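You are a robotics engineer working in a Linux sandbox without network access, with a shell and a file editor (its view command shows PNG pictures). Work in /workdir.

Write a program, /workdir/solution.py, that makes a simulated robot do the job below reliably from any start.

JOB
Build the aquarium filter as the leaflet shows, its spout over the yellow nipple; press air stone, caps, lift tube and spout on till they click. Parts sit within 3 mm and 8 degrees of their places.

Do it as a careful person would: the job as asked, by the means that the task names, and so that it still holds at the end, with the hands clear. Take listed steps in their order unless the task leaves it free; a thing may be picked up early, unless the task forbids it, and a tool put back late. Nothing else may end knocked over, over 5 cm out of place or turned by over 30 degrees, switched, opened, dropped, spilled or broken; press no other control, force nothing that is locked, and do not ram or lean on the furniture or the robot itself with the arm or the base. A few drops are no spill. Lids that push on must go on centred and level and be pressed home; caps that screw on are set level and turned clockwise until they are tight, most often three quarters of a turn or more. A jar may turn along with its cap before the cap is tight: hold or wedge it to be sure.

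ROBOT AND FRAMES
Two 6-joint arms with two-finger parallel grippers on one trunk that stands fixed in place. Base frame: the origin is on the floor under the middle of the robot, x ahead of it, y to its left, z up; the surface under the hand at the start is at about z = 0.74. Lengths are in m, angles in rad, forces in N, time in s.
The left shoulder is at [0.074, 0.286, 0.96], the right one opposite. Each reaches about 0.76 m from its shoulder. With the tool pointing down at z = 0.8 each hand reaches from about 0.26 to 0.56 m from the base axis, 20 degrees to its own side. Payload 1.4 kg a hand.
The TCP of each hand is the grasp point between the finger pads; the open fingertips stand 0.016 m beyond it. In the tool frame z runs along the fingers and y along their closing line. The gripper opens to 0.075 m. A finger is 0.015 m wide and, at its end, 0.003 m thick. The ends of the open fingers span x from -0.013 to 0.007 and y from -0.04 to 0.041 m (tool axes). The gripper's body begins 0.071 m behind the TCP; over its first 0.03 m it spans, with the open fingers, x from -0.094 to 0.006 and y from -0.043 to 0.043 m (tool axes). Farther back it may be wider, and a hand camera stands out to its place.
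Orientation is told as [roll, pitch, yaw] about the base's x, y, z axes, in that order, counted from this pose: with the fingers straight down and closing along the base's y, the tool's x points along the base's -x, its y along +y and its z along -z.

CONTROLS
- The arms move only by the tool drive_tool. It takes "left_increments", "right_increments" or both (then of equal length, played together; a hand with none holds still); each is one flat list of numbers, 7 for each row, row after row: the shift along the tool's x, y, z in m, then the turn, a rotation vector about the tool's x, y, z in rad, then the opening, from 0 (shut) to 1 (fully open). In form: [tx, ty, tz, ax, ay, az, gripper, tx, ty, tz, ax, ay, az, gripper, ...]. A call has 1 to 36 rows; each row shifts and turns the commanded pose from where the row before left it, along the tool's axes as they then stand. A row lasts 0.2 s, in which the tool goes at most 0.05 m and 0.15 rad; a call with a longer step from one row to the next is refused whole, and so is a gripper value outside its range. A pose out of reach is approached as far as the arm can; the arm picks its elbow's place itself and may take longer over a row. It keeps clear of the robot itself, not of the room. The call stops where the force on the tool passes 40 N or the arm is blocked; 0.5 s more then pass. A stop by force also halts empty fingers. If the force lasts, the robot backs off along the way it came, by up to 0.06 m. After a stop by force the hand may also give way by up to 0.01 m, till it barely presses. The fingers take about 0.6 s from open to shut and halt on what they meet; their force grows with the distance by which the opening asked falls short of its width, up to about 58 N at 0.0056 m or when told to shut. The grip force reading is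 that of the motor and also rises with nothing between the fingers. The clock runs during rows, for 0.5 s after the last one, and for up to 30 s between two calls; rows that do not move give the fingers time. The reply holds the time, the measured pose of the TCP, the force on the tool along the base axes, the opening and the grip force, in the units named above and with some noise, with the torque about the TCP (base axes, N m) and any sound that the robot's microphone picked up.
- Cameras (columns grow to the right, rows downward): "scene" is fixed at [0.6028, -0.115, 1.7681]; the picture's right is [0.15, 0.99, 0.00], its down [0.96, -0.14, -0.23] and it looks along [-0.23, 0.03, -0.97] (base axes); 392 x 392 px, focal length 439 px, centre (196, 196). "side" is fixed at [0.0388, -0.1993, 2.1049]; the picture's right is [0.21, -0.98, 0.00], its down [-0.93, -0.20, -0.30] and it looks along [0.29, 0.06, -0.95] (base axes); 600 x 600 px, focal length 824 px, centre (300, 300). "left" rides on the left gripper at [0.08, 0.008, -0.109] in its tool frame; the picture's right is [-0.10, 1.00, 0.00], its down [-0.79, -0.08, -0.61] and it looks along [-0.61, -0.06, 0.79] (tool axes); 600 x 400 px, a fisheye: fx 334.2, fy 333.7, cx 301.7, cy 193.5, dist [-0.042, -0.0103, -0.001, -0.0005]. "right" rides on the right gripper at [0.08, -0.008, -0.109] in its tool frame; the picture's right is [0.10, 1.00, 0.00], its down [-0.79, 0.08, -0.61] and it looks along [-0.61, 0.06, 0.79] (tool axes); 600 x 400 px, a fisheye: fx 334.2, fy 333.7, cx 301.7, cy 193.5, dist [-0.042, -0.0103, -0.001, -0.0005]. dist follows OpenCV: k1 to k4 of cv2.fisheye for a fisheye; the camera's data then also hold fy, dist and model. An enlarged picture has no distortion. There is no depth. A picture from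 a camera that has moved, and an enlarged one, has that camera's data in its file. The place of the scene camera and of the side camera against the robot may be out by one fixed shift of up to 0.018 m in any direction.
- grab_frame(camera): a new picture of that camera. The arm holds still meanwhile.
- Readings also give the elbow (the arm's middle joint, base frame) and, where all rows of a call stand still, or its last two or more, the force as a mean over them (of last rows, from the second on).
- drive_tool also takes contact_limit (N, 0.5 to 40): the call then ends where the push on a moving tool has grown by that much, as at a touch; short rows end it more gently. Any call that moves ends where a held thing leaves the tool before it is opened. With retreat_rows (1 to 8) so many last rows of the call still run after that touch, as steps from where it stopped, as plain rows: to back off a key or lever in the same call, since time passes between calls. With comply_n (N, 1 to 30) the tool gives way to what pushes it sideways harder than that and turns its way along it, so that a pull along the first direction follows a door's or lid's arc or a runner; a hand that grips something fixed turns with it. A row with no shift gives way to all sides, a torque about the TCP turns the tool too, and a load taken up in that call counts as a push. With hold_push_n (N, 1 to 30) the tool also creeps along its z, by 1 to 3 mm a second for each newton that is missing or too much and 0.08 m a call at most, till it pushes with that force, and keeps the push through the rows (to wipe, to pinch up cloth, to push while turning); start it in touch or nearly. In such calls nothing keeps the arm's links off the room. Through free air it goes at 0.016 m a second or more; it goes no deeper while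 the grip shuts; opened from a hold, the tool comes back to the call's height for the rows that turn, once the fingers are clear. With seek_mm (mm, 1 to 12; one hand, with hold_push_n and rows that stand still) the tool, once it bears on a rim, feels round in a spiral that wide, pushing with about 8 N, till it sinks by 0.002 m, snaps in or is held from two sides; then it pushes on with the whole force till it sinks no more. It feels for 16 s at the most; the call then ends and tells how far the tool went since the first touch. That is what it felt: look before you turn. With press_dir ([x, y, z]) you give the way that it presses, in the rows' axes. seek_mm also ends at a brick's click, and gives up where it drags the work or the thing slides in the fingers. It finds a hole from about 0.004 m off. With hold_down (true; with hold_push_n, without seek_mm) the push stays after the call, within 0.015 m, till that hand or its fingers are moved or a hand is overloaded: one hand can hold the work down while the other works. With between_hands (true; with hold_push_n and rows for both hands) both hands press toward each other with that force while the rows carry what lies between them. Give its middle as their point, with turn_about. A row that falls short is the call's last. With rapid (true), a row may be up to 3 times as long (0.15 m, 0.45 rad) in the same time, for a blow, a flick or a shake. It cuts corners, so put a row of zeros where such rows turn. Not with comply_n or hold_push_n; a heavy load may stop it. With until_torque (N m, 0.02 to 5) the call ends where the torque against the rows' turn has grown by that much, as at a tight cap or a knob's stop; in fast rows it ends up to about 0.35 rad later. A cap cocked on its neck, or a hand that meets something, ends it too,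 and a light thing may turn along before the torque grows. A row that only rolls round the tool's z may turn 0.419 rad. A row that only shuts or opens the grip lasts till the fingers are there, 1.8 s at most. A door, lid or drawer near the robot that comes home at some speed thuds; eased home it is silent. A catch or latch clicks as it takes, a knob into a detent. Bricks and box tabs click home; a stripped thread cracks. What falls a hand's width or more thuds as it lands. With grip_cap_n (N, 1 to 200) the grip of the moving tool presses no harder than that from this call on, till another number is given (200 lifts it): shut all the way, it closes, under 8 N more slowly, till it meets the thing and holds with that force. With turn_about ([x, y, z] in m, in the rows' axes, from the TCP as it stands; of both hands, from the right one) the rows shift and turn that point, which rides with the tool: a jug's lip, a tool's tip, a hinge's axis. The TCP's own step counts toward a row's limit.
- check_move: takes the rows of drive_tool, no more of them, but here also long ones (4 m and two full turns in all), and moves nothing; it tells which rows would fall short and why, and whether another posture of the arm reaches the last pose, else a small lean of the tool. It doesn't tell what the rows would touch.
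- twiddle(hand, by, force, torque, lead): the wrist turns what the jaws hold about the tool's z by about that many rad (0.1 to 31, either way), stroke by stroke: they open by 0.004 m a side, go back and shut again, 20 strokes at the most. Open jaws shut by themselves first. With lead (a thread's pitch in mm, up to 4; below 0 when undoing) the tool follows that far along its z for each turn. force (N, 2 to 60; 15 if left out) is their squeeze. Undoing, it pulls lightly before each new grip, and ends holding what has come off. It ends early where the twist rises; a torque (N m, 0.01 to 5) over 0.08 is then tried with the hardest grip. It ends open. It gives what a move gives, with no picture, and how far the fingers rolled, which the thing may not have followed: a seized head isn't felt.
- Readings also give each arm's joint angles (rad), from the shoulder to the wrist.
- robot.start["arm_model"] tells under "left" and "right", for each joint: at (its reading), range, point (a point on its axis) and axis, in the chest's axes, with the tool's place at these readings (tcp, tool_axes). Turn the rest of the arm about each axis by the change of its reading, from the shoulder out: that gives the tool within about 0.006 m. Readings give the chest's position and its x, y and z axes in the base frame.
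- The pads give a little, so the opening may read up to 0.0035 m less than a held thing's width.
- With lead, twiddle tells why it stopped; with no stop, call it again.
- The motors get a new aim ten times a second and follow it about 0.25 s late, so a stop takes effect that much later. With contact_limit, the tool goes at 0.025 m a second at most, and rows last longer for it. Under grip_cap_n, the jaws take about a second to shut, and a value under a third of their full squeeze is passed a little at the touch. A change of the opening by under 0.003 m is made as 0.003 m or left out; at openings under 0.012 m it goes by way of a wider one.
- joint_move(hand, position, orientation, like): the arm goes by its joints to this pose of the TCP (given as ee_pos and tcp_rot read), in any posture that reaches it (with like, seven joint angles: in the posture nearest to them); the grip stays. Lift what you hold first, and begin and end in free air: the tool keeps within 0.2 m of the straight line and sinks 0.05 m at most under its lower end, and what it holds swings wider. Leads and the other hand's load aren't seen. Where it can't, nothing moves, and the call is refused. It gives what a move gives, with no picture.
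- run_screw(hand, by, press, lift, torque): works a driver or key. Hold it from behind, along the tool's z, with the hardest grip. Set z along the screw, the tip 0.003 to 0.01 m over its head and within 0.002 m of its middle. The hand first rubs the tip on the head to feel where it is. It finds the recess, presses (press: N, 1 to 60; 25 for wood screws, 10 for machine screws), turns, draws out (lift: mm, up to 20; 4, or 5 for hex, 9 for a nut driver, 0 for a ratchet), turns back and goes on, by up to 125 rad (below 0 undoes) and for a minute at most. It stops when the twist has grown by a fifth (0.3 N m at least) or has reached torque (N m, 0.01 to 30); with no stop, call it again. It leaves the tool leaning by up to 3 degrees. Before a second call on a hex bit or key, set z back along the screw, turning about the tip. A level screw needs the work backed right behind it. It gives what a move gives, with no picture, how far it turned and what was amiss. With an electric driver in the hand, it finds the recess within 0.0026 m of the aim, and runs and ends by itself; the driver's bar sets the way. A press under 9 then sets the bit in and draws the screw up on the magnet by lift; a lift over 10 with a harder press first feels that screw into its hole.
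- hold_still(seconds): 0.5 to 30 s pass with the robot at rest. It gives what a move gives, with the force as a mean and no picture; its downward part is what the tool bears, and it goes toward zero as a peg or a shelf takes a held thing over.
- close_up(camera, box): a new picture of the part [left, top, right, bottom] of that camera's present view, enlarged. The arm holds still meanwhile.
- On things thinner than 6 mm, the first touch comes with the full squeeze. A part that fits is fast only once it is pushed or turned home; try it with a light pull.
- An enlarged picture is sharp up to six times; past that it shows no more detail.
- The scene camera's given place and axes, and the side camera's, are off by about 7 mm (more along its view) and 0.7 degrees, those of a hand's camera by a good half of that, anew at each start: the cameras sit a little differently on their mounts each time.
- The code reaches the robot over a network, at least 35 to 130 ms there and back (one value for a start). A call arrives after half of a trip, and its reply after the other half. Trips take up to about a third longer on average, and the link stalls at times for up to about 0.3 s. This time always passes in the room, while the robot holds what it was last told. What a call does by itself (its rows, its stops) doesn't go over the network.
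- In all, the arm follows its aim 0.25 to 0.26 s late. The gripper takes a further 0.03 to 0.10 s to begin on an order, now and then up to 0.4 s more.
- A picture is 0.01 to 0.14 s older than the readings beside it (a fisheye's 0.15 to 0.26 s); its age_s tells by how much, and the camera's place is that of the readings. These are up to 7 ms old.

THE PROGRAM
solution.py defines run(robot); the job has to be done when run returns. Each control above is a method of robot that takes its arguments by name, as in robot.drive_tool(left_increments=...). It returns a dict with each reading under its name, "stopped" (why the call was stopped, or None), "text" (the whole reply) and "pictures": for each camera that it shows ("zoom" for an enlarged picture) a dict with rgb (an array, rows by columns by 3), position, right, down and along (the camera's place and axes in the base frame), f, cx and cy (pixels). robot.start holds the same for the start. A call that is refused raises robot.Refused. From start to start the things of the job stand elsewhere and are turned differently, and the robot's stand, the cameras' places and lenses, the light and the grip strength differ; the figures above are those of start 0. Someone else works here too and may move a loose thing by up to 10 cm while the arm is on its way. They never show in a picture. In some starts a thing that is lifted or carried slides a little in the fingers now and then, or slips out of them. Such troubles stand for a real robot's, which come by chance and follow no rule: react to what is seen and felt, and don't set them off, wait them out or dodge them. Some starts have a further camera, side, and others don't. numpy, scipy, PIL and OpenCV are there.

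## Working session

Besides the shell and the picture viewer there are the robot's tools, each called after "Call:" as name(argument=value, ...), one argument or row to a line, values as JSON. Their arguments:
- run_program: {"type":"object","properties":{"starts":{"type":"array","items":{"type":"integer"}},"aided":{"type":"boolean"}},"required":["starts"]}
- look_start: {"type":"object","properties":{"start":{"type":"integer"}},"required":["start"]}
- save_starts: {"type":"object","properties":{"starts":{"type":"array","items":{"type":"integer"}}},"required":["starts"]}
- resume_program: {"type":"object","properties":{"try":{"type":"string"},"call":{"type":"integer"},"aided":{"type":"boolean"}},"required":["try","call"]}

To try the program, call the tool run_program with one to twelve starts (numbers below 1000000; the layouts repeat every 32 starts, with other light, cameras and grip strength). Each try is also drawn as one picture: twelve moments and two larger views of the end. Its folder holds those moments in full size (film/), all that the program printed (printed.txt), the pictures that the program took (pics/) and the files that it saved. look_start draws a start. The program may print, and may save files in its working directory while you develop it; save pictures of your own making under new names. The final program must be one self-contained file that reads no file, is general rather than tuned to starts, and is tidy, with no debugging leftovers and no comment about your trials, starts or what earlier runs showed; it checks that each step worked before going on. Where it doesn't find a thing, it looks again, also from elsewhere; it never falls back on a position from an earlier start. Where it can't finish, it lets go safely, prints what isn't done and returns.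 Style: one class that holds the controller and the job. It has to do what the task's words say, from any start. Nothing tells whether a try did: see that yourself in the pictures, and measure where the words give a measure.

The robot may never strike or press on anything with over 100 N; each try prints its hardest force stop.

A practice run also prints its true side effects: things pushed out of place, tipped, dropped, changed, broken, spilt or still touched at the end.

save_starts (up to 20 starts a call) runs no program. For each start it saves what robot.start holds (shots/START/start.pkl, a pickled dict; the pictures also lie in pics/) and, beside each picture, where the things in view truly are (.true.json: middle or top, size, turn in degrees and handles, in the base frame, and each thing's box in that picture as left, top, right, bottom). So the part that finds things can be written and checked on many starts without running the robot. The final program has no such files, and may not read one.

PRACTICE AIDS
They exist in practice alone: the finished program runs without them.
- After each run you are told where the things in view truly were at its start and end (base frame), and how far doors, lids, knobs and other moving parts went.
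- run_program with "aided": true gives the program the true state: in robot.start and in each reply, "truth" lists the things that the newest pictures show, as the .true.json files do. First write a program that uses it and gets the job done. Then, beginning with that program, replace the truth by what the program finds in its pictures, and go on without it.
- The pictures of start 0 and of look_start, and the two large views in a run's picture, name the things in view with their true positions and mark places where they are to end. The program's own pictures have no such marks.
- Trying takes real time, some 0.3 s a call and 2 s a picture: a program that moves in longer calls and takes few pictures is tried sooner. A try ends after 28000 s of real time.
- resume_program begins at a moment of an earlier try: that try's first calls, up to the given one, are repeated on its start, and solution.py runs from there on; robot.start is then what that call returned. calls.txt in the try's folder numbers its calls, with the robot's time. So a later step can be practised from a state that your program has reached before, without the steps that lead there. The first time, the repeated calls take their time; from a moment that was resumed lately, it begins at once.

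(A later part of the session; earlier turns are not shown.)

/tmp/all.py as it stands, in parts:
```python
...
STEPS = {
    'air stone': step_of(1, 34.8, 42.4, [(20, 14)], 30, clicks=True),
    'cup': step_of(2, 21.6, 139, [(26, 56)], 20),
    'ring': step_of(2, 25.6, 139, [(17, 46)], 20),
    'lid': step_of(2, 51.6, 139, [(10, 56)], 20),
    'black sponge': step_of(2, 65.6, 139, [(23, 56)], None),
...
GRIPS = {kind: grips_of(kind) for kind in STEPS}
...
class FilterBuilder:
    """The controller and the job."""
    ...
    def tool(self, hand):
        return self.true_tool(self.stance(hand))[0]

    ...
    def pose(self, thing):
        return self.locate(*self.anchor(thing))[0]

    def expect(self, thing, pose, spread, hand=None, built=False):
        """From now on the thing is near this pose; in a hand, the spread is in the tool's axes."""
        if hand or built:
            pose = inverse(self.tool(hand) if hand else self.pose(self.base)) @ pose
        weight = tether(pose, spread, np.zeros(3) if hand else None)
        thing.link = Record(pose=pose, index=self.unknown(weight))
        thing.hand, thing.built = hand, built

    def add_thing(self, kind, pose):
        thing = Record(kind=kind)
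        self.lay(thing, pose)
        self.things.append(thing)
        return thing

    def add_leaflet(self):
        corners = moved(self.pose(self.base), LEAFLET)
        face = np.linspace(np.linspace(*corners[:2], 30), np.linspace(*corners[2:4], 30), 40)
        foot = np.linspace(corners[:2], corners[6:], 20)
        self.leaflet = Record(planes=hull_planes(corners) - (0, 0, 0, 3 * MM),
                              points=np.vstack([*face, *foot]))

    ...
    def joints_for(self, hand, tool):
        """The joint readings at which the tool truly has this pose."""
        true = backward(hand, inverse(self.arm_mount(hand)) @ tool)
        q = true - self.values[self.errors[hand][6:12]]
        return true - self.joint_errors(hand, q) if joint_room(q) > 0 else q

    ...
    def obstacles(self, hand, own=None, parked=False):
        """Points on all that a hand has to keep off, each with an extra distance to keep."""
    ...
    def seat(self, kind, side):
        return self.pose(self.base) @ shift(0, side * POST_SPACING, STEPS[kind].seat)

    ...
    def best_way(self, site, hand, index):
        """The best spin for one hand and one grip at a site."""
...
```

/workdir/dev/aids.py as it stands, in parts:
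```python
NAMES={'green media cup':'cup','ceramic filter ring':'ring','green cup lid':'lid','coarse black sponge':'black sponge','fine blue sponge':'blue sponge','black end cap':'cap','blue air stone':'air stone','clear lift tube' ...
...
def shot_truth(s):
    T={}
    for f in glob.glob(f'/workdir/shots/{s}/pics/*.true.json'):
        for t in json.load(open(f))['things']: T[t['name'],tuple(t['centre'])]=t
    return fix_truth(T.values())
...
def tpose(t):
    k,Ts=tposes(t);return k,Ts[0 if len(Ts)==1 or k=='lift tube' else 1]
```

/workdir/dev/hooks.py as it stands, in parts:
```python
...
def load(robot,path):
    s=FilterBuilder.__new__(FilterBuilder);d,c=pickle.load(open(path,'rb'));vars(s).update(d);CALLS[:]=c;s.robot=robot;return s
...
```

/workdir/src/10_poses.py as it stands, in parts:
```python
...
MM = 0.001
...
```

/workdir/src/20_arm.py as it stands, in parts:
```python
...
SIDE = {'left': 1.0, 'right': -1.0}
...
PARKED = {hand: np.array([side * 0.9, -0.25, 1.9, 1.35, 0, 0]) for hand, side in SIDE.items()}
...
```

```bash
cd /workdir && cat src/60_move.py src/65_plan.py src/70_work.py
```

```text
    # ------------------------------------------------------------ moving

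    def note(self, reply):
        for hand, arm in self.arms.items():
            arm.q, arm.opening = read_joints(reply, hand), reply[hand + '_gripper_width']
            arm.force = np.array(reply[hand + '_contact_force'])
        self.clicks += any(sound in reply['text'] for sound in ('snap', 'click'))
        return reply

    def joint_errors(self, hand, q, heading=0.0):
        return error_causes(hand, q, heading) @ (USUAL_ERRORS + self.values[self.errors[hand][6:30]])

    def joints_for(self, hand, tool):
        """The joint readings at which the tool truly has this pose."""
        true = backward(hand, inverse(self.arm_mount(hand)) @ tool)
        q = true - self.values[self.errors[hand][6:12]]
        return true - self.joint_errors(hand, q) if joint_room(q) > 0 else q

    def tool_at(self, hand, q):
        return self.arm_mount(hand) @ forward(hand, q + self.joint_errors(hand, q))

    def play(self, hand, q, heading):
        """How far the links trail the motors after a move with this heading."""
        return self.joint_errors(hand, q) - self.joint_errors(hand, q, heading)

    def posture(self, hand):
        arm = self.arms[hand]
        return arm.q - self.play(hand, arm.q, arm.heading)

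    def relax(self, hand):
        """Makes the place where the arm stands its commanded pose."""
        arm = self.arms[hand]
        arm.aim, tool = arm.q, forward(hand, arm.q)
        turn = Rotation.from_matrix(tool[:3, :3] @ FINGERS_DOWN).as_euler('xyz')
        self.note(self.robot.joint_move(hand=hand, position=tool[:3, 3].tolist(),
                                        orientation=turn.tolist()))

    def drive(self, hand, aims, opening=None, **options):
        """Commands these joint angles, one set a row; False if a loose grip cut the move short."""
        arm = self.arms[hand]
        arm.order = arm.order if opening is None else opening
        for first in range(0, len(aims), 36):
            batch = [arm.aim, *aims[first:first + 36]]
            poses = [forward(hand, q) for q in batch]
            rows = [[*untwist(inverse(a) @ b), arm.order / WIDEST] for a, b in zip(poses, poses[1:])]
            options[hand + '_increments'] = np.ravel(rows).tolist()
            reply = self.note(self.robot.drive_tool(**options))
            arm.aim = batch[-1]
            if reply['stopped']:
                self.relax(hand)
                if 'left the tool' in reply['stopped']:
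                    return False
                raise RuntimeError(f"the {hand} arm {reply['stopped']}")
        return True

    def follow(self, hand, path, speed=1.0, opening=None, free=True, restarts=12):
        """Runs smoothly through joint angles, with each joint led by what friction holds back."""
        arm = self.arms[hand]
        path = np.clip([self.posture(hand), *path], JOINT_LOW - (0, 0, 0.1, 0, 0, 0), JOINT_HIGH)
        poses = [forward(hand, q) for q in path]
        steps = [untwist(inverse(a) @ b) for a, b in zip(poses, poses[1:])]
        lengths = np.maximum([max(norm(s[:3]) / 0.035, norm(s[3:]) / 0.11) for s in steps],
                             abs(np.diff(path, axis=0)).max(1) / 0.18) + 1e-9
        count = int(lengths.sum() / speed + 2.5)
        pace = np.minimum(np.minimum(np.arange(1, count + 1), np.arange(count, 0, -1)), 2.5)
        rows = np.transpose([np.interp(np.cumsum(pace) / pace.sum() * lengths.sum(),
                                       np.append(0, np.cumsum(lengths)), joint) for joint in path.T])
        lead, last, heading, aims = arm.aim - arm.q, path[0], arm.heading, []
        for q in [*rows, rows[-1]]:
            turning = abs(q - last) > 0.0008
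            heading, last = np.where(turning, np.sign(q - last), heading), np.where(turning, q, last)
            change = np.where(last == path[0], arm.lag.mean(0), np.where(heading > 0, *arm.lag)) - lead
            lead = lead + change / max(1, abs(change).sum() / 0.035)
            aims.append(q + self.play(hand, q, heading) + lead)
        before, arm.push = arm.q, 0.0
        if not self.drive(hand, aims, opening):
            rest = path[min(norm(path - arm.q, axis=1).argmin() + 1, len(path) - 1):]
            if not restarts:
                raise RuntimeError(f'the {hand} hand keeps losing its grip')
            return self.follow(hand, rest, speed, opening, free, restarts - 1)
        far = np.ptp(path, axis=0) > 0.02
        went = np.where(abs(arm.q - before) > 0.0005, arm.q - before, 0)
        arm.heading = np.where(far, heading, np.clip(arm.heading + went / PLAY, -1, 1))
        for lag, sign in zip(arm.lag, (1, -1)):
            ran = (heading == sign) & (last != path[0]) & free
            felt = sign * np.clip(sign * (arm.aim - arm.q), -FRICTION_LAG, 3 * FRICTION_LAG)
            lag[ran] += 0.35 * (felt - lag)[ran]

    def straight(self, hand, goal, speed=0.5, free=True):
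        start = self.tool(hand)
        step = untwist(inverse(start) @ goal)
        count = int(norm(step[:3]) / 0.01 + norm(step[3:]) / 0.1) + 1
        slack = self.posture(hand) - self.joints_for(hand, start)
        self.follow(hand, [self.joints_for(hand, start @ twist(step * (i + 1) / count)) + slack
                           for i in range(count)], speed, free=free)

    def settle(self, hand, goal, tolerance, point=np.zeros(3), height_matters=1.0):
        """Goes straight to a pose and corrects till a point of the tool frame is at its place.

        The wrist makes the small corrections where it can, as it sticks less than the arm.
        """
        weights = np.array([1, 1, height_matters])
        self.straight(hand, goal, 0.3)
        for attempt in range(12):
            place, q = moved(self.tool(hand), point), self.posture(hand)
            miss = (moved(goal, point) - place) * weights
            if norm(miss) < tolerance * (1 + attempt / 8):
                break
            slope = weights[:, None] * point_jacobian(hand, q + self.joint_errors(hand, q), place)
            slope[:, :3] = 0
            turn = np.linalg.solve(slope.T @ slope + 0.03 ** 2 * np.eye(6), slope.T @ miss)
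            if norm(turn) < 0.02 and norm(miss - slope @ turn) < 0.8 * tolerance * (1 + attempt / 8):
                self.follow(hand, [q + 0.9 * turn])
            else:
                self.straight(hand, goal, 0.3)
        return norm(miss)

    def set_fingers(self, hand, opening, **options):
        for _ in range(4):
            if self.drive(hand, [self.arms[hand].aim] * 3, opening, **options):
                break

    def obstacles(self, hand, own=None, parked=False):
        """Points on all that a hand has to keep off, each with an extra distance to keep."""
        clouds = [(moved(self.pose(thing), SKIN[thing.kind]), 0)
                  for thing in self.others(own) if thing.hand != hand]
        if self.leaflet:
            clouds.append((self.leaflet.points, 6 * MM))
        other = OTHER[hand]
        q = PARKED[other] if parked else self.arms[other].q
        joints, tool = chain(other, q)[2], self.tool_at(other, q)
        clouds += [(np.linspace(a, b, 6), 0.05) for a, b in zip(joints[1:4], joints[2:5])]
        clouds.append((moved(tool, np.vstack(gripper_corners(self.arms[other].opening))), 0.02))
        return Record(points=np.vstack([points for points, _ in clouds]),
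                      pads=np.concatenate([np.full(len(points), pad) for points, pad in clouds]))

    def route_room(self, hand, path, world):
        """The room round the hand and its load at each point of a path."""
        arm, load = self.arms[hand], self.held(hand)
        opening = arm.opening if load else WIDEST
        corners = np.vstack(gripper_corners(opening))
        if load:
            hold = inverse(self.tool(hand)) @ self.pose(load)
            corners = np.vstack([corners, moved(hold, SKIN[load.kind])])
        rooms = []
        for q in path:
            tool = self.tool_at(hand, q)
            rooms.append(min(hand_room(hand, q, tool, opening, world), free_height(tool, corners)))
            if load:
                rooms[-1] = min(rooms[-1], part_room(load.kind, tool @ hold, world))
        return np.array(rooms)

    def route(self, hand, goal):
        """The shortest of some detours to the goal's joint angles that keeps off everything."""
        start, world = self.arms[hand].q, self.obstacles(hand)

        def detours(q):
            tool = self.tool_at(hand, q)
            lifted = [np.clip(self.joints_for(hand, raised(tool @ shift(0, 0, -back), up)),
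                              JOINT_LOW, JOINT_HIGH)
                      for up, back in ((0.03, 0), (0.07, 0), (0.13, 0), (0.05, 0.06))]
            drawn_in = np.append(q[0], PARKED[hand][1:])
            return [[q], *([q, via] for via in lifted), [q, drawn_in], [q, lifted[1], drawn_in]]

        routes = [a + b[::-1] for a, b in itertools.product(detours(start), detours(goal))]
        best = -np.inf, None
        for stops in sorted(routes, key=lambda stops: norm(np.diff(stops, axis=0), axis=1).sum()):
            path = [start] + [q for a, b in zip(stops, stops[1:])
                              for q in joint_line(a, b, int(norm(b - a) / 0.06) + 1)]
            rooms = self.route_room(hand, path, world)
            tcp = np.array([forward(hand, q)[:3, 3] for q in path])
            wanted = np.minimum(*(rooms[end] - 2 * MM + 0.15 * norm(tcp - tcp[end], axis=1)
                                  for end in (0, -1)))
            best = max(best, ((rooms - np.minimum(wanted, 0.02)).min(), path), key=lambda b: b[0])
            if best[0] >= 0:
                break
        if best[0] < -0.015:
            raise RuntimeError(f'no free way for the {hand} hand')
        return best[1][1:]

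    def travel(self, hand, goal, opening=None):
        if abs(goal - self.arms[hand].q).max() > 0.02:
            self.follow(hand, self.route(hand, goal), opening=opening)
        elif opening is not None:
            self.set_fingers(hand, opening)

    def park(self, hand):
        if abs(PARKED[hand] - self.arms[hand].q).max() > 0.1:
            self.travel(hand, PARKED[hand])

    # ------------------------------------------------------------ choosing grips

    def seat(self, kind, side):
        return self.pose(self.base) @ shift(0, side * POST_SPACING, STEPS[kind].seat)

    def strains(self, hand, tools):
        q = backward(hand, inverse(self.arm_mount(hand)) @ tools)
        return strain(q - self.joint_errors(hand, PARKED[hand]))

    def site(self, kind, pose, worlds, seated=False, firm=0.03):
        """A place where a part is taken or left, with the least cost of each hand, grip and spin.

        Obstacles are reckoned with later, for the few choices that come into question.
        """
        step, grips = STEPS[kind], GRIPS[kind]
        tools = pose @ np.array([grip.poses for grip in grips])
        down, lean = -tools[..., 2, 2], abs(tools[..., 2, 1])
        if seated:
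            rise = step.entry - step.seat + 0.015
            usable, extra = down > -0.1, (1.5 if step.clicks else 0.5) * (1 - down)
        else:
            rise = HOVER
            heights = np.array([free_height(spun, grip.corners) for spun, grip in zip(tools, grips)])
            usable = (heights > 1.2 * MM) & (down > 0.5) & (lean < 0.72)
            extra = 4 * lean + np.exp(-abs(heights) / (2 * MM))
        floors = {hand: np.full(usable.shape, np.inf) for hand in SIDE}
        for hand, floor in floors.items():
            floor[usable] = extra[usable] + 0.65 * sum(
                self.strains(hand, raised(tools[usable], up)) for up in (0, rise))
        return Record(kind=kind, pose=pose, worlds=worlds, seated=seated, firm=firm, rise=rise,
                      floors=floors, ways={},
                      least={hand: floor.min(1) for hand, floor in floors.items()})

    def table_cost(self, site, way):
        """What tight room adds to the cost of a way to take or to leave a resting part."""
        grip = way.grip
        own = moved(inverse(way.hold), SKIN[site.kind])
        if (finger_distance(grip.width, own).min() < -MM or body_distance(own).min() < 5 * MM
                or moved(way.tool, grip.corners)[:, 0].min() < 0.15):
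            return np.inf
        room = free_height(way.tool, grip.corners[grip.corners[:, 2] < -0.02])
        for up in (0, 0.02, HOVER):
            room = min(room, self.room_at(way.hand, raised(way.tool, up), grip.gape,
                                          site.worlds[way.hand]))
            if room < 2 * MM:
                return np.inf
        return 2 * np.exp(-room / (5 * MM))

    def seat_cost(self, site, way):
        """The like at a seat. A part that slides down a post may be let go somewhat above it."""
        grip, clicks, best = way.grip, STEPS[site.kind].clicks, np.inf
        for fall in np.arange(0, MM if clicks else min(0.06, site.rise - 0.035), 0.004):
            if best < 30 * fall:
                break
            tool = raised(way.tool, fall)
            room = min(free_height(tool, grip.corners),
                       *(self.room_at(way.hand, tool, opening, site.worlds[way.hand])
                         for opening in (grip.gape, grip.width)))
            cost = 30 * fall + 1.5 * np.exp(-room / (4 * MM)) if room > 2.5 * MM else np.inf
            if cost < best:
                best, way.fall = cost, fall
        if clicks and best < np.inf:
            limit = press_limit(way.hand, self.joints_for(way.hand, way.tool), site.pose[:3, 3])
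            best += site.firm * (FULL_PRESS - limit)
        return best

    def room_at(self, hand, tool, opening, world):
        return hand_room(hand, self.joints_for(hand, tool), tool, opening, world)

    def best_way(self, site, hand, index):
        """The best spin for one hand and one grip at a site."""
        if (hand, index) not in site.ways:
            grip, floors = GRIPS[site.kind][index], site.floors[hand][index]
            best = Record(cost=np.inf)
            for spin in np.argsort(floors):
                if floors[spin] >= best.cost - 0.1:
                    break
                way = Record(hand=hand, grip=grip, hold=grip.poses[spin],
                             tool=site.pose @ grip.poses[spin], fall=0.0)
                way.cost = floors[spin] + (self.seat_cost if site.seated else self.table_cost)(site, way)
                best = min(best, way, key=COST)
            site.ways[hand, index], site.least[hand][index] = best, best.cost
        return site.ways[hand, index]

    def best_move(self, sites, limit=np.inf):
        """The cheapest hand and grip that serve at all of the sites, if one is under the limit."""
        best = Record(cost=np.inf)
        for floor, hand, index in move_floors(sites):
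            if floor >= min(limit, best.cost - 0.1):
                break
            cost, ways = GRIPS[sites[0].kind][index].cost, []
            for site in sites:
                if cost < min(limit, best.cost):
                    ways.append(self.best_way(site, hand, index))
                    cost += ways[-1].cost
            if cost < min(limit, best.cost):
                best = Record(take=ways[0], leave=ways[-1], goal=sites[-1], cost=cost)
        return best

    def plan(self, thing, seat):
        """How to take a thing and where to: its seat or, failing that, a handier resting place."""
        worlds = {hand: self.obstacles(hand, thing, parked=True) for hand in SIDE}
        origin = self.site(thing.kind, self.pose(thing), worlds)
        goal = self.site(thing.kind, seat, worlds, seated=True)
        best = self.best_move([origin, goal])
        if best.cost < 4 + self.best_move([origin]).cost:
            return best
        stops = [self.site(thing.kind, rest, worlds) for place in self.spare_places(worlds['left'])
                 for rest in rest_poses(thing.kind, place)
                 if part_room(thing.kind, rest, worlds['left']) > 0.012]
        stops.sort(key=lambda stop: move_floors([stop, goal])[0][0] + move_floors([origin, stop])[0][0])
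        for stop in stops:
            first = move_floors([origin, stop])[0][0] + 2
            onward = self.best_move([stop, goal], best.cost - 0.3 - first if first < np.inf else 0)
            if onward.cost < np.inf:
                move = self.best_move([origin, stop], best.cost - onward.cost - 2)
                move.cost += onward.cost + 2
                best = min(best, move, key=COST)
        for stop in stops:
            if best.cost == np.inf:
                best = self.best_move([origin, stop])
        return best

    def spare_places(self, world):
        """Free places on the table round the base, the roomiest first."""
        places = moved(self.pose(self.base), np.array(list(itertools.product(
            np.arange(-0.16, 0.09, 0.03), np.arange(-0.27, 0.28, 0.03), [0]))))
        places = places[abs(places[:, 1]) < 0.22]
        low = world.points[world.points[:, 2] < TABLE + 0.06, :2]
        rooms = [min(norm(low - place[:2], axis=1).min(), 0.09) - 0.1 * norm(place[:2] - (0.36, 0))
                 for place in places]
        chosen = []
        for place in places[np.argsort(rooms)[::-1]]:
            if len(chosen) < 8 and all(norm(place - other) > 0.05 for other in chosen):
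                chosen.append(place)
        return chosen

    # ------------------------------------------------------------ looking from here and there

    def skin(self, thing):
        return moved(self.pose(thing), SKIN[thing.kind])

    def look(self, camera, points=None):
        view = self.picture(camera, points) or self.picture(camera)
        self.observe(view, self.things)
        return view

    def survey(self, hand):
        """Looks over the table from several postures, which teaches the arm's errors."""
        side, middle, views = SIDE[hand], self.pose(self.base)[1, 3] / 2, []
        for x, y, z, heading, tilt, lean in SURVEY:
            turn = rz(side * heading) @ ry(-tilt) @ rx(side * lean) @ FINGERS_DOWN
            q = self.joints_for(hand, frame(turn, (x, middle + side * y, TABLE + z)))
            self.travel(hand, np.clip(q, JOINT_LOW + 0.1, JOINT_HIGH - 0.1), WIDEST)
            views.append(self.picture(hand))
            self.register(views[-1])
        self.park(hand)
        return views

    def face(self, hand, points, own=None, apart=()):
        """Brings a hand's camera to where it sees most of the points, and not as these eyes do."""
        whole, world, middle = self.cameras[hand], self.obstacles(hand), points.mean(0)
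        points = points[::len(points) // 40 + 1]
        hulls, corners = self.arm_hulls(OTHER[hand], False), np.vstack(gripper_corners(WIDEST))
        best = np.inf, self.arms[hand].q
        for heading, dip, distance in itertools.product(
                np.radians(np.arange(-140, 141, 20)), (0.4, 0.7, 1.0, 1.3), (0.22, 0.3, 0.4)):
            turn = rz(heading) @ ry(dip - 0.91) @ FINGERS_DOWN
            tool = frame(turn, middle - turn @ moved(whole.mount, distance * UP))
            q, pose = self.joints_for(hand, tool), tool @ whole.mount
            cost = strain(q) + 3 * distance + 0.5 * dip + sum(
                (pose[:3, 2] @ (middle - eye) / norm(middle - eye)) ** 4 for eye in apart)
            if (cost < best[0] and free_height(tool, corners) > 0.05
                    and moved(tool, corners)[:, 0].min() > 0.15
                    and hand_room(hand, q, tool, WIDEST, world) > 0.029):
                view = Record(**{**vars(whole), 'pose': pose,
                                 'screens': [planes @ pose for planes in hulls]})
                cost += 3 * (1 - self.in_sight(view, points, own).mean())
                best = min(best, (cost, q), key=lambda choice: choice[0])
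        self.travel(hand, best[1], WIDEST)

    # ------------------------------------------------------------ handling

    def take(self, thing, way):
        hand, step = way.hand, STEPS[thing.kind]
        self.park(OTHER[hand])
        self.travel(hand, self.joints_for(hand, raised(way.tool, HOVER)), way.grip.gape)
        self.look(hand)
        self.straight(hand, raised(self.pose(thing) @ way.hold, 0.015))
        self.look(hand, self.skin(thing))
        self.settle(hand, raised(self.pose(thing) @ way.hold, 0.005), 2 * MM)
        self.settle(hand, self.pose(thing) @ way.hold, MM)
        self.set_fingers(hand, 0 if step.squeeze else way.grip.width - 2.6 * MM,
                         grip_cap_n=step.squeeze or 200)
        off = untwist(inverse(self.tool(hand)) @ self.pose(thing) @ way.hold) * (1, 0, 1, 0, 1, 0)
        self.expect(thing, self.tool(hand) @ twist(off) @ inverse(way.hold),
                    (MM, 0.4 * MM, MM, 0.015, 0.02, 0.015), hand)
        self.straight(hand, raised(self.tool(hand), HOVER))
        self.measure_hold(thing, hand)

    def measure_hold(self, thing, camera, more=np.zeros((0, 3))):
        """Looks how a thing sits in the fingers, where it may have slid."""
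        view = self.look(camera, np.vstack([self.skin(thing), more]))
        for slide in (2 * MM, 6 * MM):
            if id(thing) in view.fits and not confirms(view, thing):
                self.expect(thing, self.pose(thing), (slide, 0.5 * MM, slide, 0.02, 30 * slide, 0.02),
                            thing.hand)
                self.observe(view, self.things)
        return view

    def tool_to_put(self, thing, pose):
        """The tool's pose that brings the thing in it to a pose, with the least spin."""
        now = self.pose(thing)
        if thing.kind != 'spout':
            turn = pose[:3, :3].T @ now[:3, :3]
            pose = pose @ frame(rz(np.arctan2(turn[1, 0] - turn[0, 1], turn[0, 0] + turn[1, 1])))
        return pose @ inverse(now) @ self.tool(thing.hand)

    def bring(self, thing, pose, tolerance):
        foot = (inverse(self.tool(thing.hand)) @ self.pose(thing))[:3, 3]
        return self.settle(thing.hand, self.tool_to_put(thing, pose), tolerance, foot, 0.3)

    def put_down(self, thing, way, rest):
        hand = thing.hand
        self.travel(hand, self.joints_for(hand, raised(way.tool, HOVER)))
        self.look(hand)
        self.bring(thing, raised(rest, 0.006), 3 * MM)
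        self.straight(hand, self.tool_to_put(thing, raised(rest, -MM)), free=False)
        pose = self.pose(thing)
        self.set_fingers(hand, way.grip.gape)
        self.lay(thing, frame(rest[:3, :3], (*pose[:2, 3], rest[2, 3])), 5 * MM)
        self.straight(hand, raised(self.tool(hand), HOVER))
        self.look(hand)

    def lean(self, hand, point, force, rows=3):
        """Pushes a point of the hand straight down with this force, and not at all sideways."""
        arm, mount = self.arms[hand], self.arm_mount(hand)
        slope = point_jacobian(hand, arm.q + self.joint_errors(hand, arm.q),
                               moved(inverse(mount), point))
        arm.push = -force * mount[2, :3] @ slope
        aim = arm.q + arm.push / STIFFNESS
        self.drive(hand, joint_line(arm.aim, aim, max(rows, int(abs(aim - arm.aim).sum() / 0.09) + 1)))
```

```bash
cd /workdir && cat dev/lib.py dev/aids.py dev/hooks.py dev/x1.py dev/t_plan.py dev/ed.py dev/mont.py dev/plot.py
```

```text
import glob,pickle,sys,time,json,os
for _f in sorted(glob.glob('/workdir/src/[1-9]*.py')): pass
_src=''.join(open(_f).read() for _f in sorted(glob.glob('/workdir/src/[1-9]*.py')))
open('/tmp/all.py','w').write(_src)
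exec(compile(_src,'/tmp/all.py','exec'))
sys.path.append('/workdir/dev')
from mont import mont
np.set_printoptions(precision=3,suppress=True,linewidth=190)
exec(open('/workdir/dev/aids.py').read())
NAMES={'green media cup':'cup','ceramic filter ring':'ring','green cup lid':'lid','coarse black sponge':'black sponge','fine blue sponge':'blue sponge','black end cap':'cap','blue air stone':'air stone','clear lift tube':'lift tube','green outlet spout':'spout','weighted filter base':'base'}
def tposes(t):
    kind=NAMES[t['name']];y=np.radians(t['yaw']);tl=np.radians(t['tilt']);out=[]
    Rs=[np.eye(3)] if not tl else [ry(tl),ry(-tl)] if kind!='spout' else [rx(a*tl)@rz(c+b) for a in(1,-1) for c in(1.57,-1.57) for b in(.175,-.175)]
    for R in Rs:
        R=rz(y)@R@rz({'spout':-np.pi/2,'base':np.pi/2}.get(kind,0))
        if kind=='spout' and R[2,0]<-0.01: continue
        T=frame(R,np.array(t['centre'])-R@[-0.0098 if kind=='spout' else 0,0,t['size'][2]/2])
        if not tl: T[2,3]=.74
        out.append(T)
    return kind,out
def shot_truth(s):
    T={}
    for f in glob.glob(f'/workdir/shots/{s}/pics/*.true.json'):
        for t in json.load(open(f))['things']: T[t['name'],tuple(t['centre'])]=t
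    return fix_truth(T.values())
def fix_truth(L):
    L=list({(t['name'],tuple(t['centre'])):t for t in L}.values());out=[t for t in L if t['name'] in NAMES]
    if not any('base' in t['name'] for t in out):
        t=[t for t in L if 'soap' in t['name'] or 'seed' in t['name']][0]
        out.append(dict(name='weighted filter base',centre=[t['centre'][0]+(.13 if 'soap' in t['name'] else .03),t['centre'][1]-.515,.81],yaw=-90,tilt=0,size=[.19,.08,.139]))
    return out
def draw(v,items,scale=1,gain=1):
    im=cv2.resize((v.rgb[...,::-1]*gain).clip(0,255).astype(np.uint8),None,fx=scale,fy=scale,interpolation=cv2.INTER_CUBIC)
    for kind,T in items:
        M=inverse(v.pose)@T;cam=inverse(M)[:3,3]
        if M[2,3]<.01: continue
        X=shape_edges(SHAPES[kind],cam,norm(cam)/v.focal[0]*6/scale);uv,n=edge_lines(v,M,X)
        for p,s in zip((uv+.5)*scale-.5,X['outline']):
            if abs(p).max()<5000: cv2.circle(im,(int(round(p[0])),int(round(p[1]))),1,(0,0,255) if s else (0,255,255),-1)
    return im
def tpose(t):
    k,Ts=tposes(t);return k,Ts[0 if len(Ts)==1 or k=='lift tube' else 1]

import pickle,time,glob,json,os,traceback
np.set_printoptions(precision=1,suppress=True,linewidth=190)
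LOG=open('log.txt','w');REPL=open('replies.pkl','wb');T0=time.time();CALLS=[0,0]
def log(*a): print('[%d p%d %.0fs]'%(CALLS[0],CALLS[1],time.time()-T0),*a,file=LOG,flush=True)
class Spy:
    def __init__(s,r): s.r=r;s.start=r.start;s.Refused=r.Refused;s.truth=r.start.get('truth');s.last=r.start
    def __getattr__(s,n):
        def f(**k):
            r=getattr(s.r,n)(**k);CALLS[0]+=1;CALLS[1]+=bool(r.get('pictures'))
            pickle.dump((CALLS[0],n,k,{**r,'truth':None,'pictures':{c:{a:b for a,b in p.items() if a!='rgb'} for c,p in (r.get('pictures') or {}).items()}}),REPL);REPL.flush()
            if r.get('truth'): s.truth=r['truth']
            if 'time' in r: s.last=r
            ex=[l for l in r['text'].split('\n') if not l.startswith(('left_','right_','time','chest','left joints','right joints'))]
            if r.get('stopped') or ex and not r.get('pictures'): log('   TEXT',n,r.get('stopped'),ex)
            return r
        return f
def wrap(name):
    old=getattr(FilterBuilder,name)
    def deco(f): setattr(FilterBuilder,name,lambda s,*a,**k:f(s,lambda:old(s,*a,**k),*a,**k))
    return deco
@wrap('look')
def _(s,go,camera,points=None,**k):
    A=s.tool(camera) if camera in SIDE else np.eye(4);v=go()
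    if v is None: log('look',camera,'none');return v
    d=((s.tool(camera) if camera in SIDE else A)-A)[:3,3]*1e3
    log('look',camera,d,' '.join('%s%s:%.2f/%.0f%%/%.0f'%('*' if t.hand else '+' if t.built else '',t.kind[:4],f.match,f.share*100,f.strain) for t in s.things for f in [v.fits.get(id(t))] if f and (t.hand or t is s.base or f.match<.5 or f.strain>25 or points is not None and not t.built)))
    cv2.imwrite('v%03d.jpg'%CALLS[1],draw(v,[(t.kind,s.pose(t)) for t in s.things],1,190));return v
@wrap('settle')
def _(s,go,*a,**k):
    n=CALLS[0];r=go();log('  settle tol %.1f miss %.1f in %d'%(a[2]*1e3,r*1e3,CALLS[0]-n));return r
def save(s,tag):
    r=s.robot;s.robot=None;pickle.dump((vars(s),CALLS),open('ck_%s.pkl'%tag,'wb'));s.robot=r;log('CHECKPOINT',tag)
def load(robot,path):
    s=FilterBuilder.__new__(FilterBuilder);d,c=pickle.load(open(path,'rb'));vars(s).update(d);CALLS[:]=c;s.robot=robot;return s
def rel_truth(s,kind):
    s.robot.grab_frame(camera='scene');L=fix_truth(s.robot.truth);b=np.array([t for t in L if 'base' in t['name']][0]['centre']);b[2]=.74
    return [((np.array(t['centre'])-b)*1e3,t['tilt'],t['foot_top_z']) for t in L if NAMES[t['name']]==kind and norm((t['centre']-b)[:2])<.075],b*1e3
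RESUME='/workdir/runs/012_start0/ck_blac1.pkl'
def run(robot):
    robot=Spy(robot)
    if RESUME: B=load(robot,RESUME)
    else:
        B=FilterBuilder(robot)
        for t in fix_truth(robot.start['truth']):
            k,T=tpose(t)
            if k=='air stone': T[2,3]=.747
            th=B.add_thing(k,T)
            if k=='base': B.base=th;B.add_leaflet()
        for h in SIDE: B.relax(h)
        for h in SIDE: B.park(h)
        for c in B.fixed_cameras: v=B.mosaic(c);B.register(v);cv2.imwrite('mosaic_%s.jpg'%c,draw(v,[(t.kind,B.pose(t)) for t in B.things],1,190))
        for h in SIDE: B.survey(h);log(h,B.values[B.errors[h]]*1e3)
    for k,side in [(k,s) for k,step in STEPS.items() for s in ((1,-1) if step.count==2 else (0,))][sum(t.built for t in B.things):]:
            step=STEPS[k];B.sum_up();save(B,k[:4].strip()+str(side))
            th=max([t for t in B.things if t.kind==k and not t.built],key=lambda t:B.pose(t)[1,3]*side)
            while True:
                m=B.plan(th,B.seat(k,side));log('PLAN',k,m.cost,m.take.hand,m.rest is not None,'tilts',np.degrees(np.arccos([-m.take.tool[2,2],-m.leave.tool[2,2]])),getattr(m.leave,'fall',0));B.take(th,m.take);log('width',B.arms[m.take.hand].opening)
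                if m.rest is None: break
                B.put_down(th,m.leave,m.rest)
            h=th.hand;w=m.leave;up=step.entry-step.seat;arm=B.arms[h]
            at=lambda z:raised(B.seat(k,side),z)
            Z=lambda:(inverse(at(0))@B.pose(th))[2,3]
            def rep(tag): log('   ',tag,(inverse(at(0))@B.pose(th))[:3,3]*1e3,'tilt',np.degrees(B.pose(th)[:2,2]),'F',arm.force,'w %.4f'%arm.opening)
            B.travel(h,B.joints_for(h,raised(w.tool,up+.015)));B.look(h);rep('hover')
            B.bring(th,at(up+.008),1.5*MM)
            zone=moved(at(up-.025),SKIN[k][SKIN[k][:,2]<.04])
            v=B.measure_hold(th,h,zone);rep('own')
            if step.clicks:
                B.face(OTHER[h],zone+.02*UP,th,[v.pose[:3,3]]);B.look(OTHER[h]);B.measure_hold(th,OTHER[h],zone);rep('other')
            B.bring(th,at(up+.003),.5*MM if step.clicks else MM);rep('aligned')
            if step.clicks: log(rel_truth(B,k))
            while Z()>w.fall+1.5*MM:
                z=Z();goal=max(z-(.005 if z>up-.008 else .02),w.fall-MM)
                B.straight(h,B.tool_to_put(th,at(goal)),.3,False);rep('to %.0f'%(goal*1e3))
                if z-Z()<.3*(z-goal): break
            if step.clicks:
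                B.look(OTHER[h],B.skin(th));B.set_fingers(h,0,grip_cap_n=200);n=B.clicks
                for F in(4,10,15,19,22,25,28):
                    B.lean(h,B.pose(th)[:3,3],F);rep('press %d'%F)
                    if B.clicks>n or abs(arm.aim-arm.q)[3:].max()*(F+3)/F>.34: break
                B.lean(h,B.pose(th)[:3,3],0);rep('relaxed')
            B.set_fingers(h,w.grip.gape);B.lay(B.base,B.pose(B.base),2*MM);B.expect(th,at(0),(MM,MM,3*MM,.02,.02,.05),built=True)
            B.straight(h,raised(B.tool(h),.03));B.look(h);rep('placed');log(rel_truth(B,k))
    for h in SIDE: B.park(h)
exec(open('/workdir/dev/lib.py').read())
for s in map(int,sys.argv[1:]):
    B=FilterBuilder(Record(start=pickle.load(open(f'/workdir/shots/{s}/start.pkl','rb'))))
    for h in SIDE: B.arms[h].q=PARKED[h]
    for t in shot_truth(s):
        k,T=tpose(t)
        if k=='air stone': T[2,3]=.747
        th=B.add_thing(k,T)
        if k=='base': B.base=th;B.add_leaflet()
    out=[];t0=time.time()
    for k,step in STEPS.items():
        for side in ((1,-1) if step.count==2 else (0,)):
            L=[t for t in B.things if t.kind==k and not t.built]
            if not L: out.append(k+' unseen');continue
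            th=max(L,key=lambda t:B.pose(t)[1,3]*side);o=''
            for i in range(4):
                m=B.plan(th,B.seat(k,side))
                if m.cost==np.inf: o+=' FAIL%s'%B.pose(th)[:2,2:].T.round(2).tolist();break
                o+=' %.1f%s(%d,%d>%d)'%(m.cost,m.take.hand[0],*np.degrees([np.arccos(-m.take.tool[2,2]),np.arcsin(abs(m.take.tool[2,1])),np.arccos(-m.leave.tool[2,2])]).round())
                if m.goal.seated: break
                B.lay(th,m.goal.pose)
            if step.count==1 or m.cost>2.8 or i: out.append(k[:4]+o)
            B.expect(th,B.seat(k,side),[MM]*6,built=True)
    print(s,'%.0fs'%(time.time()-t0),' | '.join(out),flush=True)
def sub(f,a,b):
    s=open(f).read();assert s.count(a)==1,(f,a,s.count(a));open(f,'w').write(s.replace(a,b))
def between(f,a,b,new):
    s=open(f).read();i=s.index(a);j=s.index(b,i) if b else len(s);open(f,'w').write(s[:i]+new+s[j:])
import sys,cv2,numpy as np
def mont(files,out,cols=3,scale=1.0,label=True):
    ims=[]
    for f in files:
        im=cv2.imread(f) if isinstance(f,str) else f
        if scale!=1: im=cv2.resize(im,None,fx=scale,fy=scale,interpolation=cv2.INTER_AREA if scale<1 else cv2.INTER_CUBIC)
        if label and isinstance(f,str): cv2.putText(im,f[-28:],(3,12),0,0.4,(0,255,255),1)
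        ims.append(im)
    h=max(i.shape[0] for i in ims);w=max(i.shape[1] for i in ims)
    rows=(len(ims)+cols-1)//cols
    M=np.zeros((rows*h,cols*w,3),np.uint8)
    for k,i in enumerate(ims):
        M[k//cols*h:k//cols*h+i.shape[0],k%cols*w:k%cols*w+i.shape[1]]=i
    cv2.imwrite(out,M)
if __name__=='__main__':
    mont(sys.argv[4:],sys.argv[1],int(sys.argv[2]),float(sys.argv[3]))
def plot(series,path,W=300,H=220):
    rows=[]
    for row in series:
        ims=[]
        for name,x,y,c in row:
            im=np.full((H,W,3),255,np.uint8);x0,x1,y0,y1=x.min(),x.max(),y.min(),y.max()
            px=lambda a,b:(int(10+(a-x0)/(x1-x0+1e-9)*(W-20)),int(H-10-(b-y0)/(y1-y0+1e-9)*(H-40)))
            cv2.line(im,px(0,y0),px(0,y1),(200,200,200));cv2.line(im,px(x0,0),px(x1,0),(200,200,200))
            for a,b,k in zip(x,y,c): cv2.circle(im,px(a,b),2,(0,0,255) if k>0 else (255,0,0),-1)
            cv2.putText(im,'%s x %.1f..%.1f y %.1f..%.1f'%(name,x0,x1,y0,y1),(3,14),0,.42,(0,0,0));cv2.rectangle(im,(0,0),(W-1,H-1),(0,0,0));ims.append(im)
        rows.append(np.hstack(ims))
    cv2.imwrite(path,np.vstack(rows))
def replies(d):
    R=[];f=open(d+'/replies.pkl','rb')
    try:
        while 1: R.append(pickle.load(f))
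    except EOFError: return R
def moves(d,h):
    out=[];T=None
    for n,name,k,r in replies(d):
        if name=='joint_move' and k['hand']==h: T=frame(Rotation.from_euler('xyz',k['orientation']).as_matrix()@FINGERS_DOWN,k['position'])
        if name=='drive_tool' and h+'_increments' in k:
            A=[backward(h,T)]
            for row in np.reshape(k[h+'_increments'],(-1,7)): T=T@twist(row[:6]);A.append(backward(h,T))
            out.append(Record(n=n,A=np.array(A),q0=q,q1=read_joints(r,h),F=r[h+'_contact_force'],r=r))
        if 'time' in r: q=read_joints(r,h)
    return out
```

```bash
cd /workdir && ls; ls shots shots/0/pics runs runs/012_start0 | head -150 | tr '\n' ' '; cat > dev/t_lay.py <<'EOF'
exec(open('/workdir/dev/lib.py').read())
for s in map(int,sys.argv[1:]):
    L=shot_truth(s);b=[t for t in L if 'base' in t['name']][0]
    print(s,'base',np.round(b['centre'][:2],2),' | '.join('%s %s y%d t%d'%(NAMES[t['name']][:5],np.round(t['centre'][:2],2),t['yaw'],t['tilt']) for t in L if NAMES[t['name']] in('air stone','lift tube','spout') or t['centre'][0]>.72))
EOF
python3 dev/t_lay.py $(seq 0 31)
```

```text
dev
old
pics
runs
shots
solution.py
src
start0
runs: 003_start21 003_start29 003_start3 004_start0 005_start0 005_start21 006_start11 006_start16 006_start23 006_start27 007_start0 008_start0 009_start0 010_start0 011_start0 011_start21 012_start0 013_start0 014_start0 015_start0  runs/012_start0: calls.txt ck_air0.pkl ck_blac-1.pkl ck_blac1.pkl ck_blue-1.pkl ck_blue1.pkl ck_cap-1.pkl ck_cap1.pkl ck_cup-1.pkl ck_cup1.pkl ck_lid-1.pkl ck_lid1.pkl ck_lift0.pkl ck_ring-1.pkl ck_ring1.pkl ck_spou0.pkl film film.png log.txt mosaic_scene.jpg mosaic_side.jpg pics printed.txt replies.pkl solution.py v038.jpg v039.jpg v040.jpg v041.jpg v042.jpg v043.jpg v044.jpg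 v045.jpg v046.jpg v047.jpg v048.jpg v049.jpg v051.jpg v052.jpg v054.jpg v055.jpg v056.jpg v057.jpg v058.jpg v059.jpg v061.jpg v062.jpg v063.jpg v064.jpg v065.jpg v066.jpg v068.jpg v069.jpg v070.jpg v071.jpg v072.jpg v073.jpg v075.jpg v076.jpg v077.jpg v078.jpg v079.jpg v080.jpg v082.jpg v083.jpg v084.jpg v085.jpg v086.jpg v087.jpg v089.jpg v090.jpg v091.jpg v092.jpg v093.jpg v094.jpg v096.jpg v097.jpg v098.jpg v099.jpg v100.jpg v101.jpg v103.jpg v104.jpg v105.jpg v106.jpg v107.jpg v108.jpg v110.jpg v111.jpg v112.jpg v113.jpg v114.jpg v115.jpg v117.jpg v118.jpg v119.jpg v120.jpg v121.jpg v122.jpg v124.jpg v125.jpg v126.jpg v127.jpg v128.jpg v129.jpg v130.jpg v132.jpg v133.jpg v135.jpg v136.jpg v137.jpg v138.jpg v139.jpg v140.jpg v141.jpg v143.jpg v144.jpg v146.jpg v147.jpg v148.jpg v149.jpg v150.jpg v151.jpg v152.jpg v154.jpg v155.jpg v157.jpg 0 base [ 0.48 -0.11] air s [ 0.4  -0.32] y0 t90 | lift  [ 0.49 -0.31] y-75 t92 | spout [ 0.57 -0.34] y158 t90
1 base [ 0.48 -0.11] air s [0.33 0.17] y6 t90 | lift  [ 0.32 -0.09] y109 t92 | spout [ 0.46 -0.43] y-3 t90
2 base [0.48 0.09] air s [0.4  0.34] y140 t90 | lift  [0.27 0.11] y-139 t93 | spout [ 0.6  -0.17] y13 t90
3 base [ 0.53 -0.01] air s [ 0.42 -0.05] y141 t90 | lift  [0.68 0.27] y-86 t92 | spout [0.41 0.06] y115 t90
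4 base [0.48 0.04] cap [ 0.75 -0.22] y118 t0 | air s [ 0.42 -0.21] y12 t90 | lift  [0.48 0.21] y-12 t92 | spout [ 0.57 -0.02] y-161 t90
5 base [0.48 0.04] air s [0.48 0.2 ] y-21 t90 | lift  [0.48 0.34] y88 t92 | spout [0.58 0.11] y-126 t90
6 base [ 0.53 -0.06] lid [ 0.76 -0.34] y53 t0 | air s [0.35 0.16] y110 t90 | lift  [0.58 0.11] y109 t92 | spout [ 0.63 -0.12] y-15 t90
7 base [0.53 0.04] air s [0.36 0.06] y-43 t90 | lift  [0.57 0.3 ] y164 t92 | spout [0.64 0.06] y-72 t90
8 base [ 0.48 -0.01] air s [0.43 0.27] y71 t90 | lift  [0.5  0.27] y142 t92 | spout [0.59 0.1 ] y95 t90
9 base [ 0.48 -0.01] air s [0.37 0.06] y94 t90 | lift  [0.39 0.18] y-60 t92 | spout [ 0.56 -0.3 ] y-8 t90
10 base [ 0.48 -0.11] air s [ 0.55 -0.05] y-81 t90 | lift  [ 0.59 -0.02] y-112 t92 | spout [ 0.58 -0.16] y67 t90
11 base [ 0.48 -0.01] air s [0.38 0.23] y86 t90 | lift  [ 0.35 -0.05] y32 t92 | spout [ 0.55 -0.16] y-16 t90
12 base [ 0.48 -0.01] air s [ 0.41 -0.05] y77 t90 | lift  [0.57 0.3 ] y73 t92 | spout [0.36 0.05] y-161 t90
13 base [ 0.48 -0.01] black [0.74 0.29] y-176 t0 | air s [0.36 0.03] y87 t90 | lift  [0.33 0.09] y-7 t92 | spout [ 0.55 -0.15] y39 t90
14 base [ 0.53 -0.11] cap [ 0.78 -0.41] y45 t0 | air s [ 0.38 -0.26] y-10 t90 | lift  [0.54 0.11] y86 t92 | spout [ 0.54 -0.4 ] y171 t90
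15 base [0.53 0.04] air s [0.74 0.28] y-55 t90 | lift  [0.44 0.38] y-72 t92 | spout [ 0.44 -0.11] y131 t90
16 base [ 0.53 -0.01] air s [ 0.35 -0.15] y158 t90 | lift  [0.57 0.15] y-38 t92 | spout [0.42 0.05] y55 t90
17 base [ 0.48 -0.01] air s [ 0.29 -0.1 ] y-52 t90 | lift  [ 0.48 -0.14] y141 t92 | spout [ 0.34 -0.13] y-104 t90
18 base [ 0.48 -0.11] cup [ 0.72 -0.38] y19 t0 | air s [0.46 0.02] y-51 t90 | lift  [ 0.56 -0.08] y-86 t92 | spout [ 0.52 -0.37] y100 t90
19 base [ 0.48 -0.01] air s [ 0.47 -0.22] y115 t90 | lift  [ 0.55 -0.2 ] y-75 t92 | spout [ 0.28 -0.17] y-134 t90
20 base [0.48 0.09] air s [0.38 0.07] y86 t90 | lift  [0.74 0.41] y-44 t92 | spout [ 0.59 -0.01] y-162 t90
21 base [ 0.48 -0.01] air s [ 0.4  -0.01] y-130 t90 | lift  [ 0.56 -0.05] y-123 t92 | spout [ 0.48 -0.17] y87 t90
22 base [0.48 0.04] air s [ 0.31 -0.15] y131 t90 | lift  [0.59 0.06] y74 t92 | spout [0.56 0.2 ] y-57 t90
23 base [ 0.48 -0.01] air s [0.38 0.14] y-176 t90 | lift  [0.46 0.13] y50 t92 | spout [ 0.36 -0.03] y57 t90
24 base [0.48 0.04] air s [ 0.4  -0.05] y-30 t90 | lift  [0.32 0.22] y43 t92 | spout [0.59 0.09] y-88 t90
25 base [0.48 0.04] air s [0.31 0.12] y70 t90 | lift  [0.59 0.11] y102 t92 | spout [0.39 0.  ] y57 t90
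26 base [0.58 0.04] cap [0.73 0.3 ] y116 t0 | cap [ 0.75 -0.23] y149 t0 | air s [ 0.46 -0.03] y-107 t90 | lift  [0.42 0.05] y21 t92 | spout [0.59 0.24] y-8 t90
27 base [ 0.53 -0.06] blue  [0.76 0.22] y-152 t0 | air s [0.61 0.27] y145 t90 | lift  [0.44 0.02] y17 t92 | spout [ 0.63 -0.03] y-19 t0
28 base [ 0.48 -0.11] air s [ 0.39 -0.27] y179 t90 | lift  [0.4  0.18] y-88 t92 | spout [ 0.58 -0.15] y-37 t90
29 base [ 0.43 -0.16] air s [0.46 0.06] y-175 t90 | lift  [ 0.49 -0.23] y89 t92 | spout [ 0.29 -0.08] y103 t90
30 base [0.48 0.04] air s [ 0.49 -0.25] y120 t90 | lift  [0.35 0.07] y91 t92 | spout [ 0.69 -0.22] y35 t90
31 base [ 0.48 -0.01] air s [0.38 0.07] y-62 t90 | lift  [0.5  0.15] y-31 t92 | spout [0.38 0.27] y-144 t90
```

View /workdir/runs/012_start0/mosaic_scene.jpg

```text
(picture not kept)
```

```bash
cd /workdir && cat > dev/t_plan2.py <<'EOF'
exec(open('/workdir/dev/lib.py').read())
def setup(s,upto):
    B=FilterBuilder(Record(start=pickle.load(open(f'/workdir/shots/{s}/start.pkl','rb'))))
    for h in SIDE: B.arms[h].q=PARKED[h]
    for t in shot_truth(s):
        k,T=tpose(t)
        if k=='air stone': T[2,3]=.747
        th=B.add_thing(k,T)
        if k=='base': B.base=th;B.add_leaflet()
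    for k,step in STEPS.items():
        if k==upto: break
        for side in ((1,-1) if step.count==2 else (0,)):
            L=[t for t in B.things if t.kind==k and not t.built]
            if L: B.expect(max(L,key=lambda t:B.pose(t)[1,3]*side),B.seat(k,side),[MM]*6,built=True)
    return B,max([t for t in B.things if t.kind==upto],key=lambda t:B.pose(t)[0,3])
def show(B,site,n=14):
    out=[]
    for h in SIDE:
        for i,g in enumerate(GRIPS[site.kind]):
            if site.least[h][i]<np.inf:
                w=B.best_way(site,h,i)
                if w.cost<np.inf: out.append((w.cost+g.cost,h[0],i,int(np.degrees(np.arccos(-w.tool[2,2]))),int(np.degrees(np.arcsin(abs(w.tool[2,1])))),B.joints_for(h,w.tool).round(2)))
    out.sort(key=lambda o:o[0]);print(len(out),'ways; floors finite',sum((site.floors[h]<np.inf).sum() for h in SIDE));return out
if __name__=='__main__':
    k=sys.argv[1]
    for s in map(int,sys.argv[2:]):
        B,th=setup(s,k);worlds={h:B.obstacles(h,th,parked=True) for h in SIDE};print('== start',s,B.pose(th)[:3,2:].T.round(2).tolist())
        for site in B.site(k,B.pose(th),worlds),B.site(k,B.seat(k,0),worlds,seated=True):
            o=show(B,site)
            for h in 'lr': print('  ',h,' '.join('%d:%d/%.1f'%((i//4)//30,(i//4)%30*10-145,min(x[0] for x in o if x[1]==h and x[2]//4==i//4)) for i in sorted({x[2]//4*4 for x in o if x[1]==h})))
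EOF
python3 dev/t_plan2.py 'air stone' 0 1 4 26 29 10 15
```

```text
== start 0 [[-1.0, 0.0, 0.0], [0.42, -0.32, 0.75]]
5 ways; floors finite 9
   l 
   r 0:75/1.3 0:85/1.1 0:95/1.1 0:105/1.4 1:-145/2.5
57 ways; floors finite 927
   l 0:-65/2.0 0:-55/1.6 0:-45/1.3 0:-35/1.3 0:25/3.5 0:35/2.6
   r 0:-65/1.8 0:-55/1.5 0:-45/1.2 0:-35/1.0 0:-25/0.8 0:-15/0.7 0:-5/0.6 0:5/1.5 0:35/3.2
== start 1 [[-0.99, -0.1, 0.0], [0.34, 0.17, 0.75]]
9 ways; floors finite 13
   l 0:75/1.3 0:85/1.1 0:95/1.1 0:105/1.3 0:115/1.6 1:-145/2.9
   r 0:-65/3.8 0:75/2.9 1:-145/3.6
65 ways; floors finite 927
   l 0:-65/2.3 0:-55/1.6 0:-45/1.3 0:-35/1.3 0:25/3.5 0:35/2.6 0:45/2.7 0:55/3.8
   r 0:-65/2.4 0:-55/1.5 0:-45/1.2 0:-35/1.0 0:-25/0.8 0:-15/0.7 0:-5/0.6 0:5/1.5 0:35/3.2 0:45/2.7 0:55/3.7
== start 4 [[-0.98, -0.21, 0.0], [0.43, -0.21, 0.75]]
5 ways; floors finite 8
   l 
   r 0:75/1.3 0:85/1.1 0:95/1.2 0:105/1.4 1:-145/2.4
50 ways; floors finite 955
   l 0:-55/1.5 0:-45/1.2 0:-35/1.0 0:-25/0.8 0:-15/0.7 0:-5/1.3 0:35/2.5
   r 0:-55/1.6 0:-45/1.2 0:-35/1.0 0:-25/0.9 0:-15/3.0 0:35/2.5 0:45/1.8
== start 26 [[0.29, 0.96, 0.0], [0.46, -0.04, 0.75]]
10 ways; floors finite 13
   l 0:-105/4.9 0:-95/2.4 0:-85/1.9 0:-75/1.9 0:75/2.0 0:85/3.7 1:-145/2.5
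   r 0:-105/1.4 0:-95/1.7 1:-145/2.4
32 ways; floors finite 518
   l 0:-55/1.6 0:-45/1.3 0:-35/1.1 0:-25/2.3 0:35/3.8 0:45/3.9
   r 0:-55/1.6 0:-45/1.4 0:-35/2.7
== start 29 [[1.0, 0.09, 0.0], [0.44, 0.06, 0.75]]
5 ways; floors finite 6
   l 0:-105/1.3 0:-95/1.2 0:-85/3.0 1:-145/2.3
   r 0:-105/3.3
52 ways; floors finite 975
   l 0:-55/1.7 0:-45/1.4 0:-35/1.6
   r 0:-55/1.7 0:-45/1.2 0:-35/0.9 0:-25/0.8 0:-15/0.7 0:-5/0.6 0:5/0.6 0:15/0.8 0:35/3.4 0:45/2.8 0:55/3.5
== start 10 [[-0.16, 0.99, 0.0], [0.55, -0.07, 0.75]]
0 ways; floors finite 4
   l 
   r 
68 ways; floors finite 927
   l 0:-65/2.0 0:-55/1.8 0:-45/1.3 0:-35/1.3 0:25/3.5 0:35/2.6 0:45/2.7 0:55/3.5
   r 0:-65/1.8 0:-55/1.5 0:-45/1.2 0:-35/1.0 0:-25/0.8 0:-15/0.7 0:-5/0.6 0:5/1.5 0:35/3.2 0:45/2.7
== start 15 [[-0.57, 0.82, 0.0], [0.74, 0.27, 0.75]]
0 ways; floors finite 0
   l 
   r 
53 ways; floors finite 702
   l 0:-65/1.9 0:-55/1.5 0:-45/1.2 0:-35/1.0 0:-25/0.8 0:-15/2.1 0:35/2.9 0:45/2.3
   r 0:-65/1.8 0:-55/1.5 0:-45/1.3 0:-35/1.2 0:-25/2.6 0:35/4.6 0:45/2.9
```

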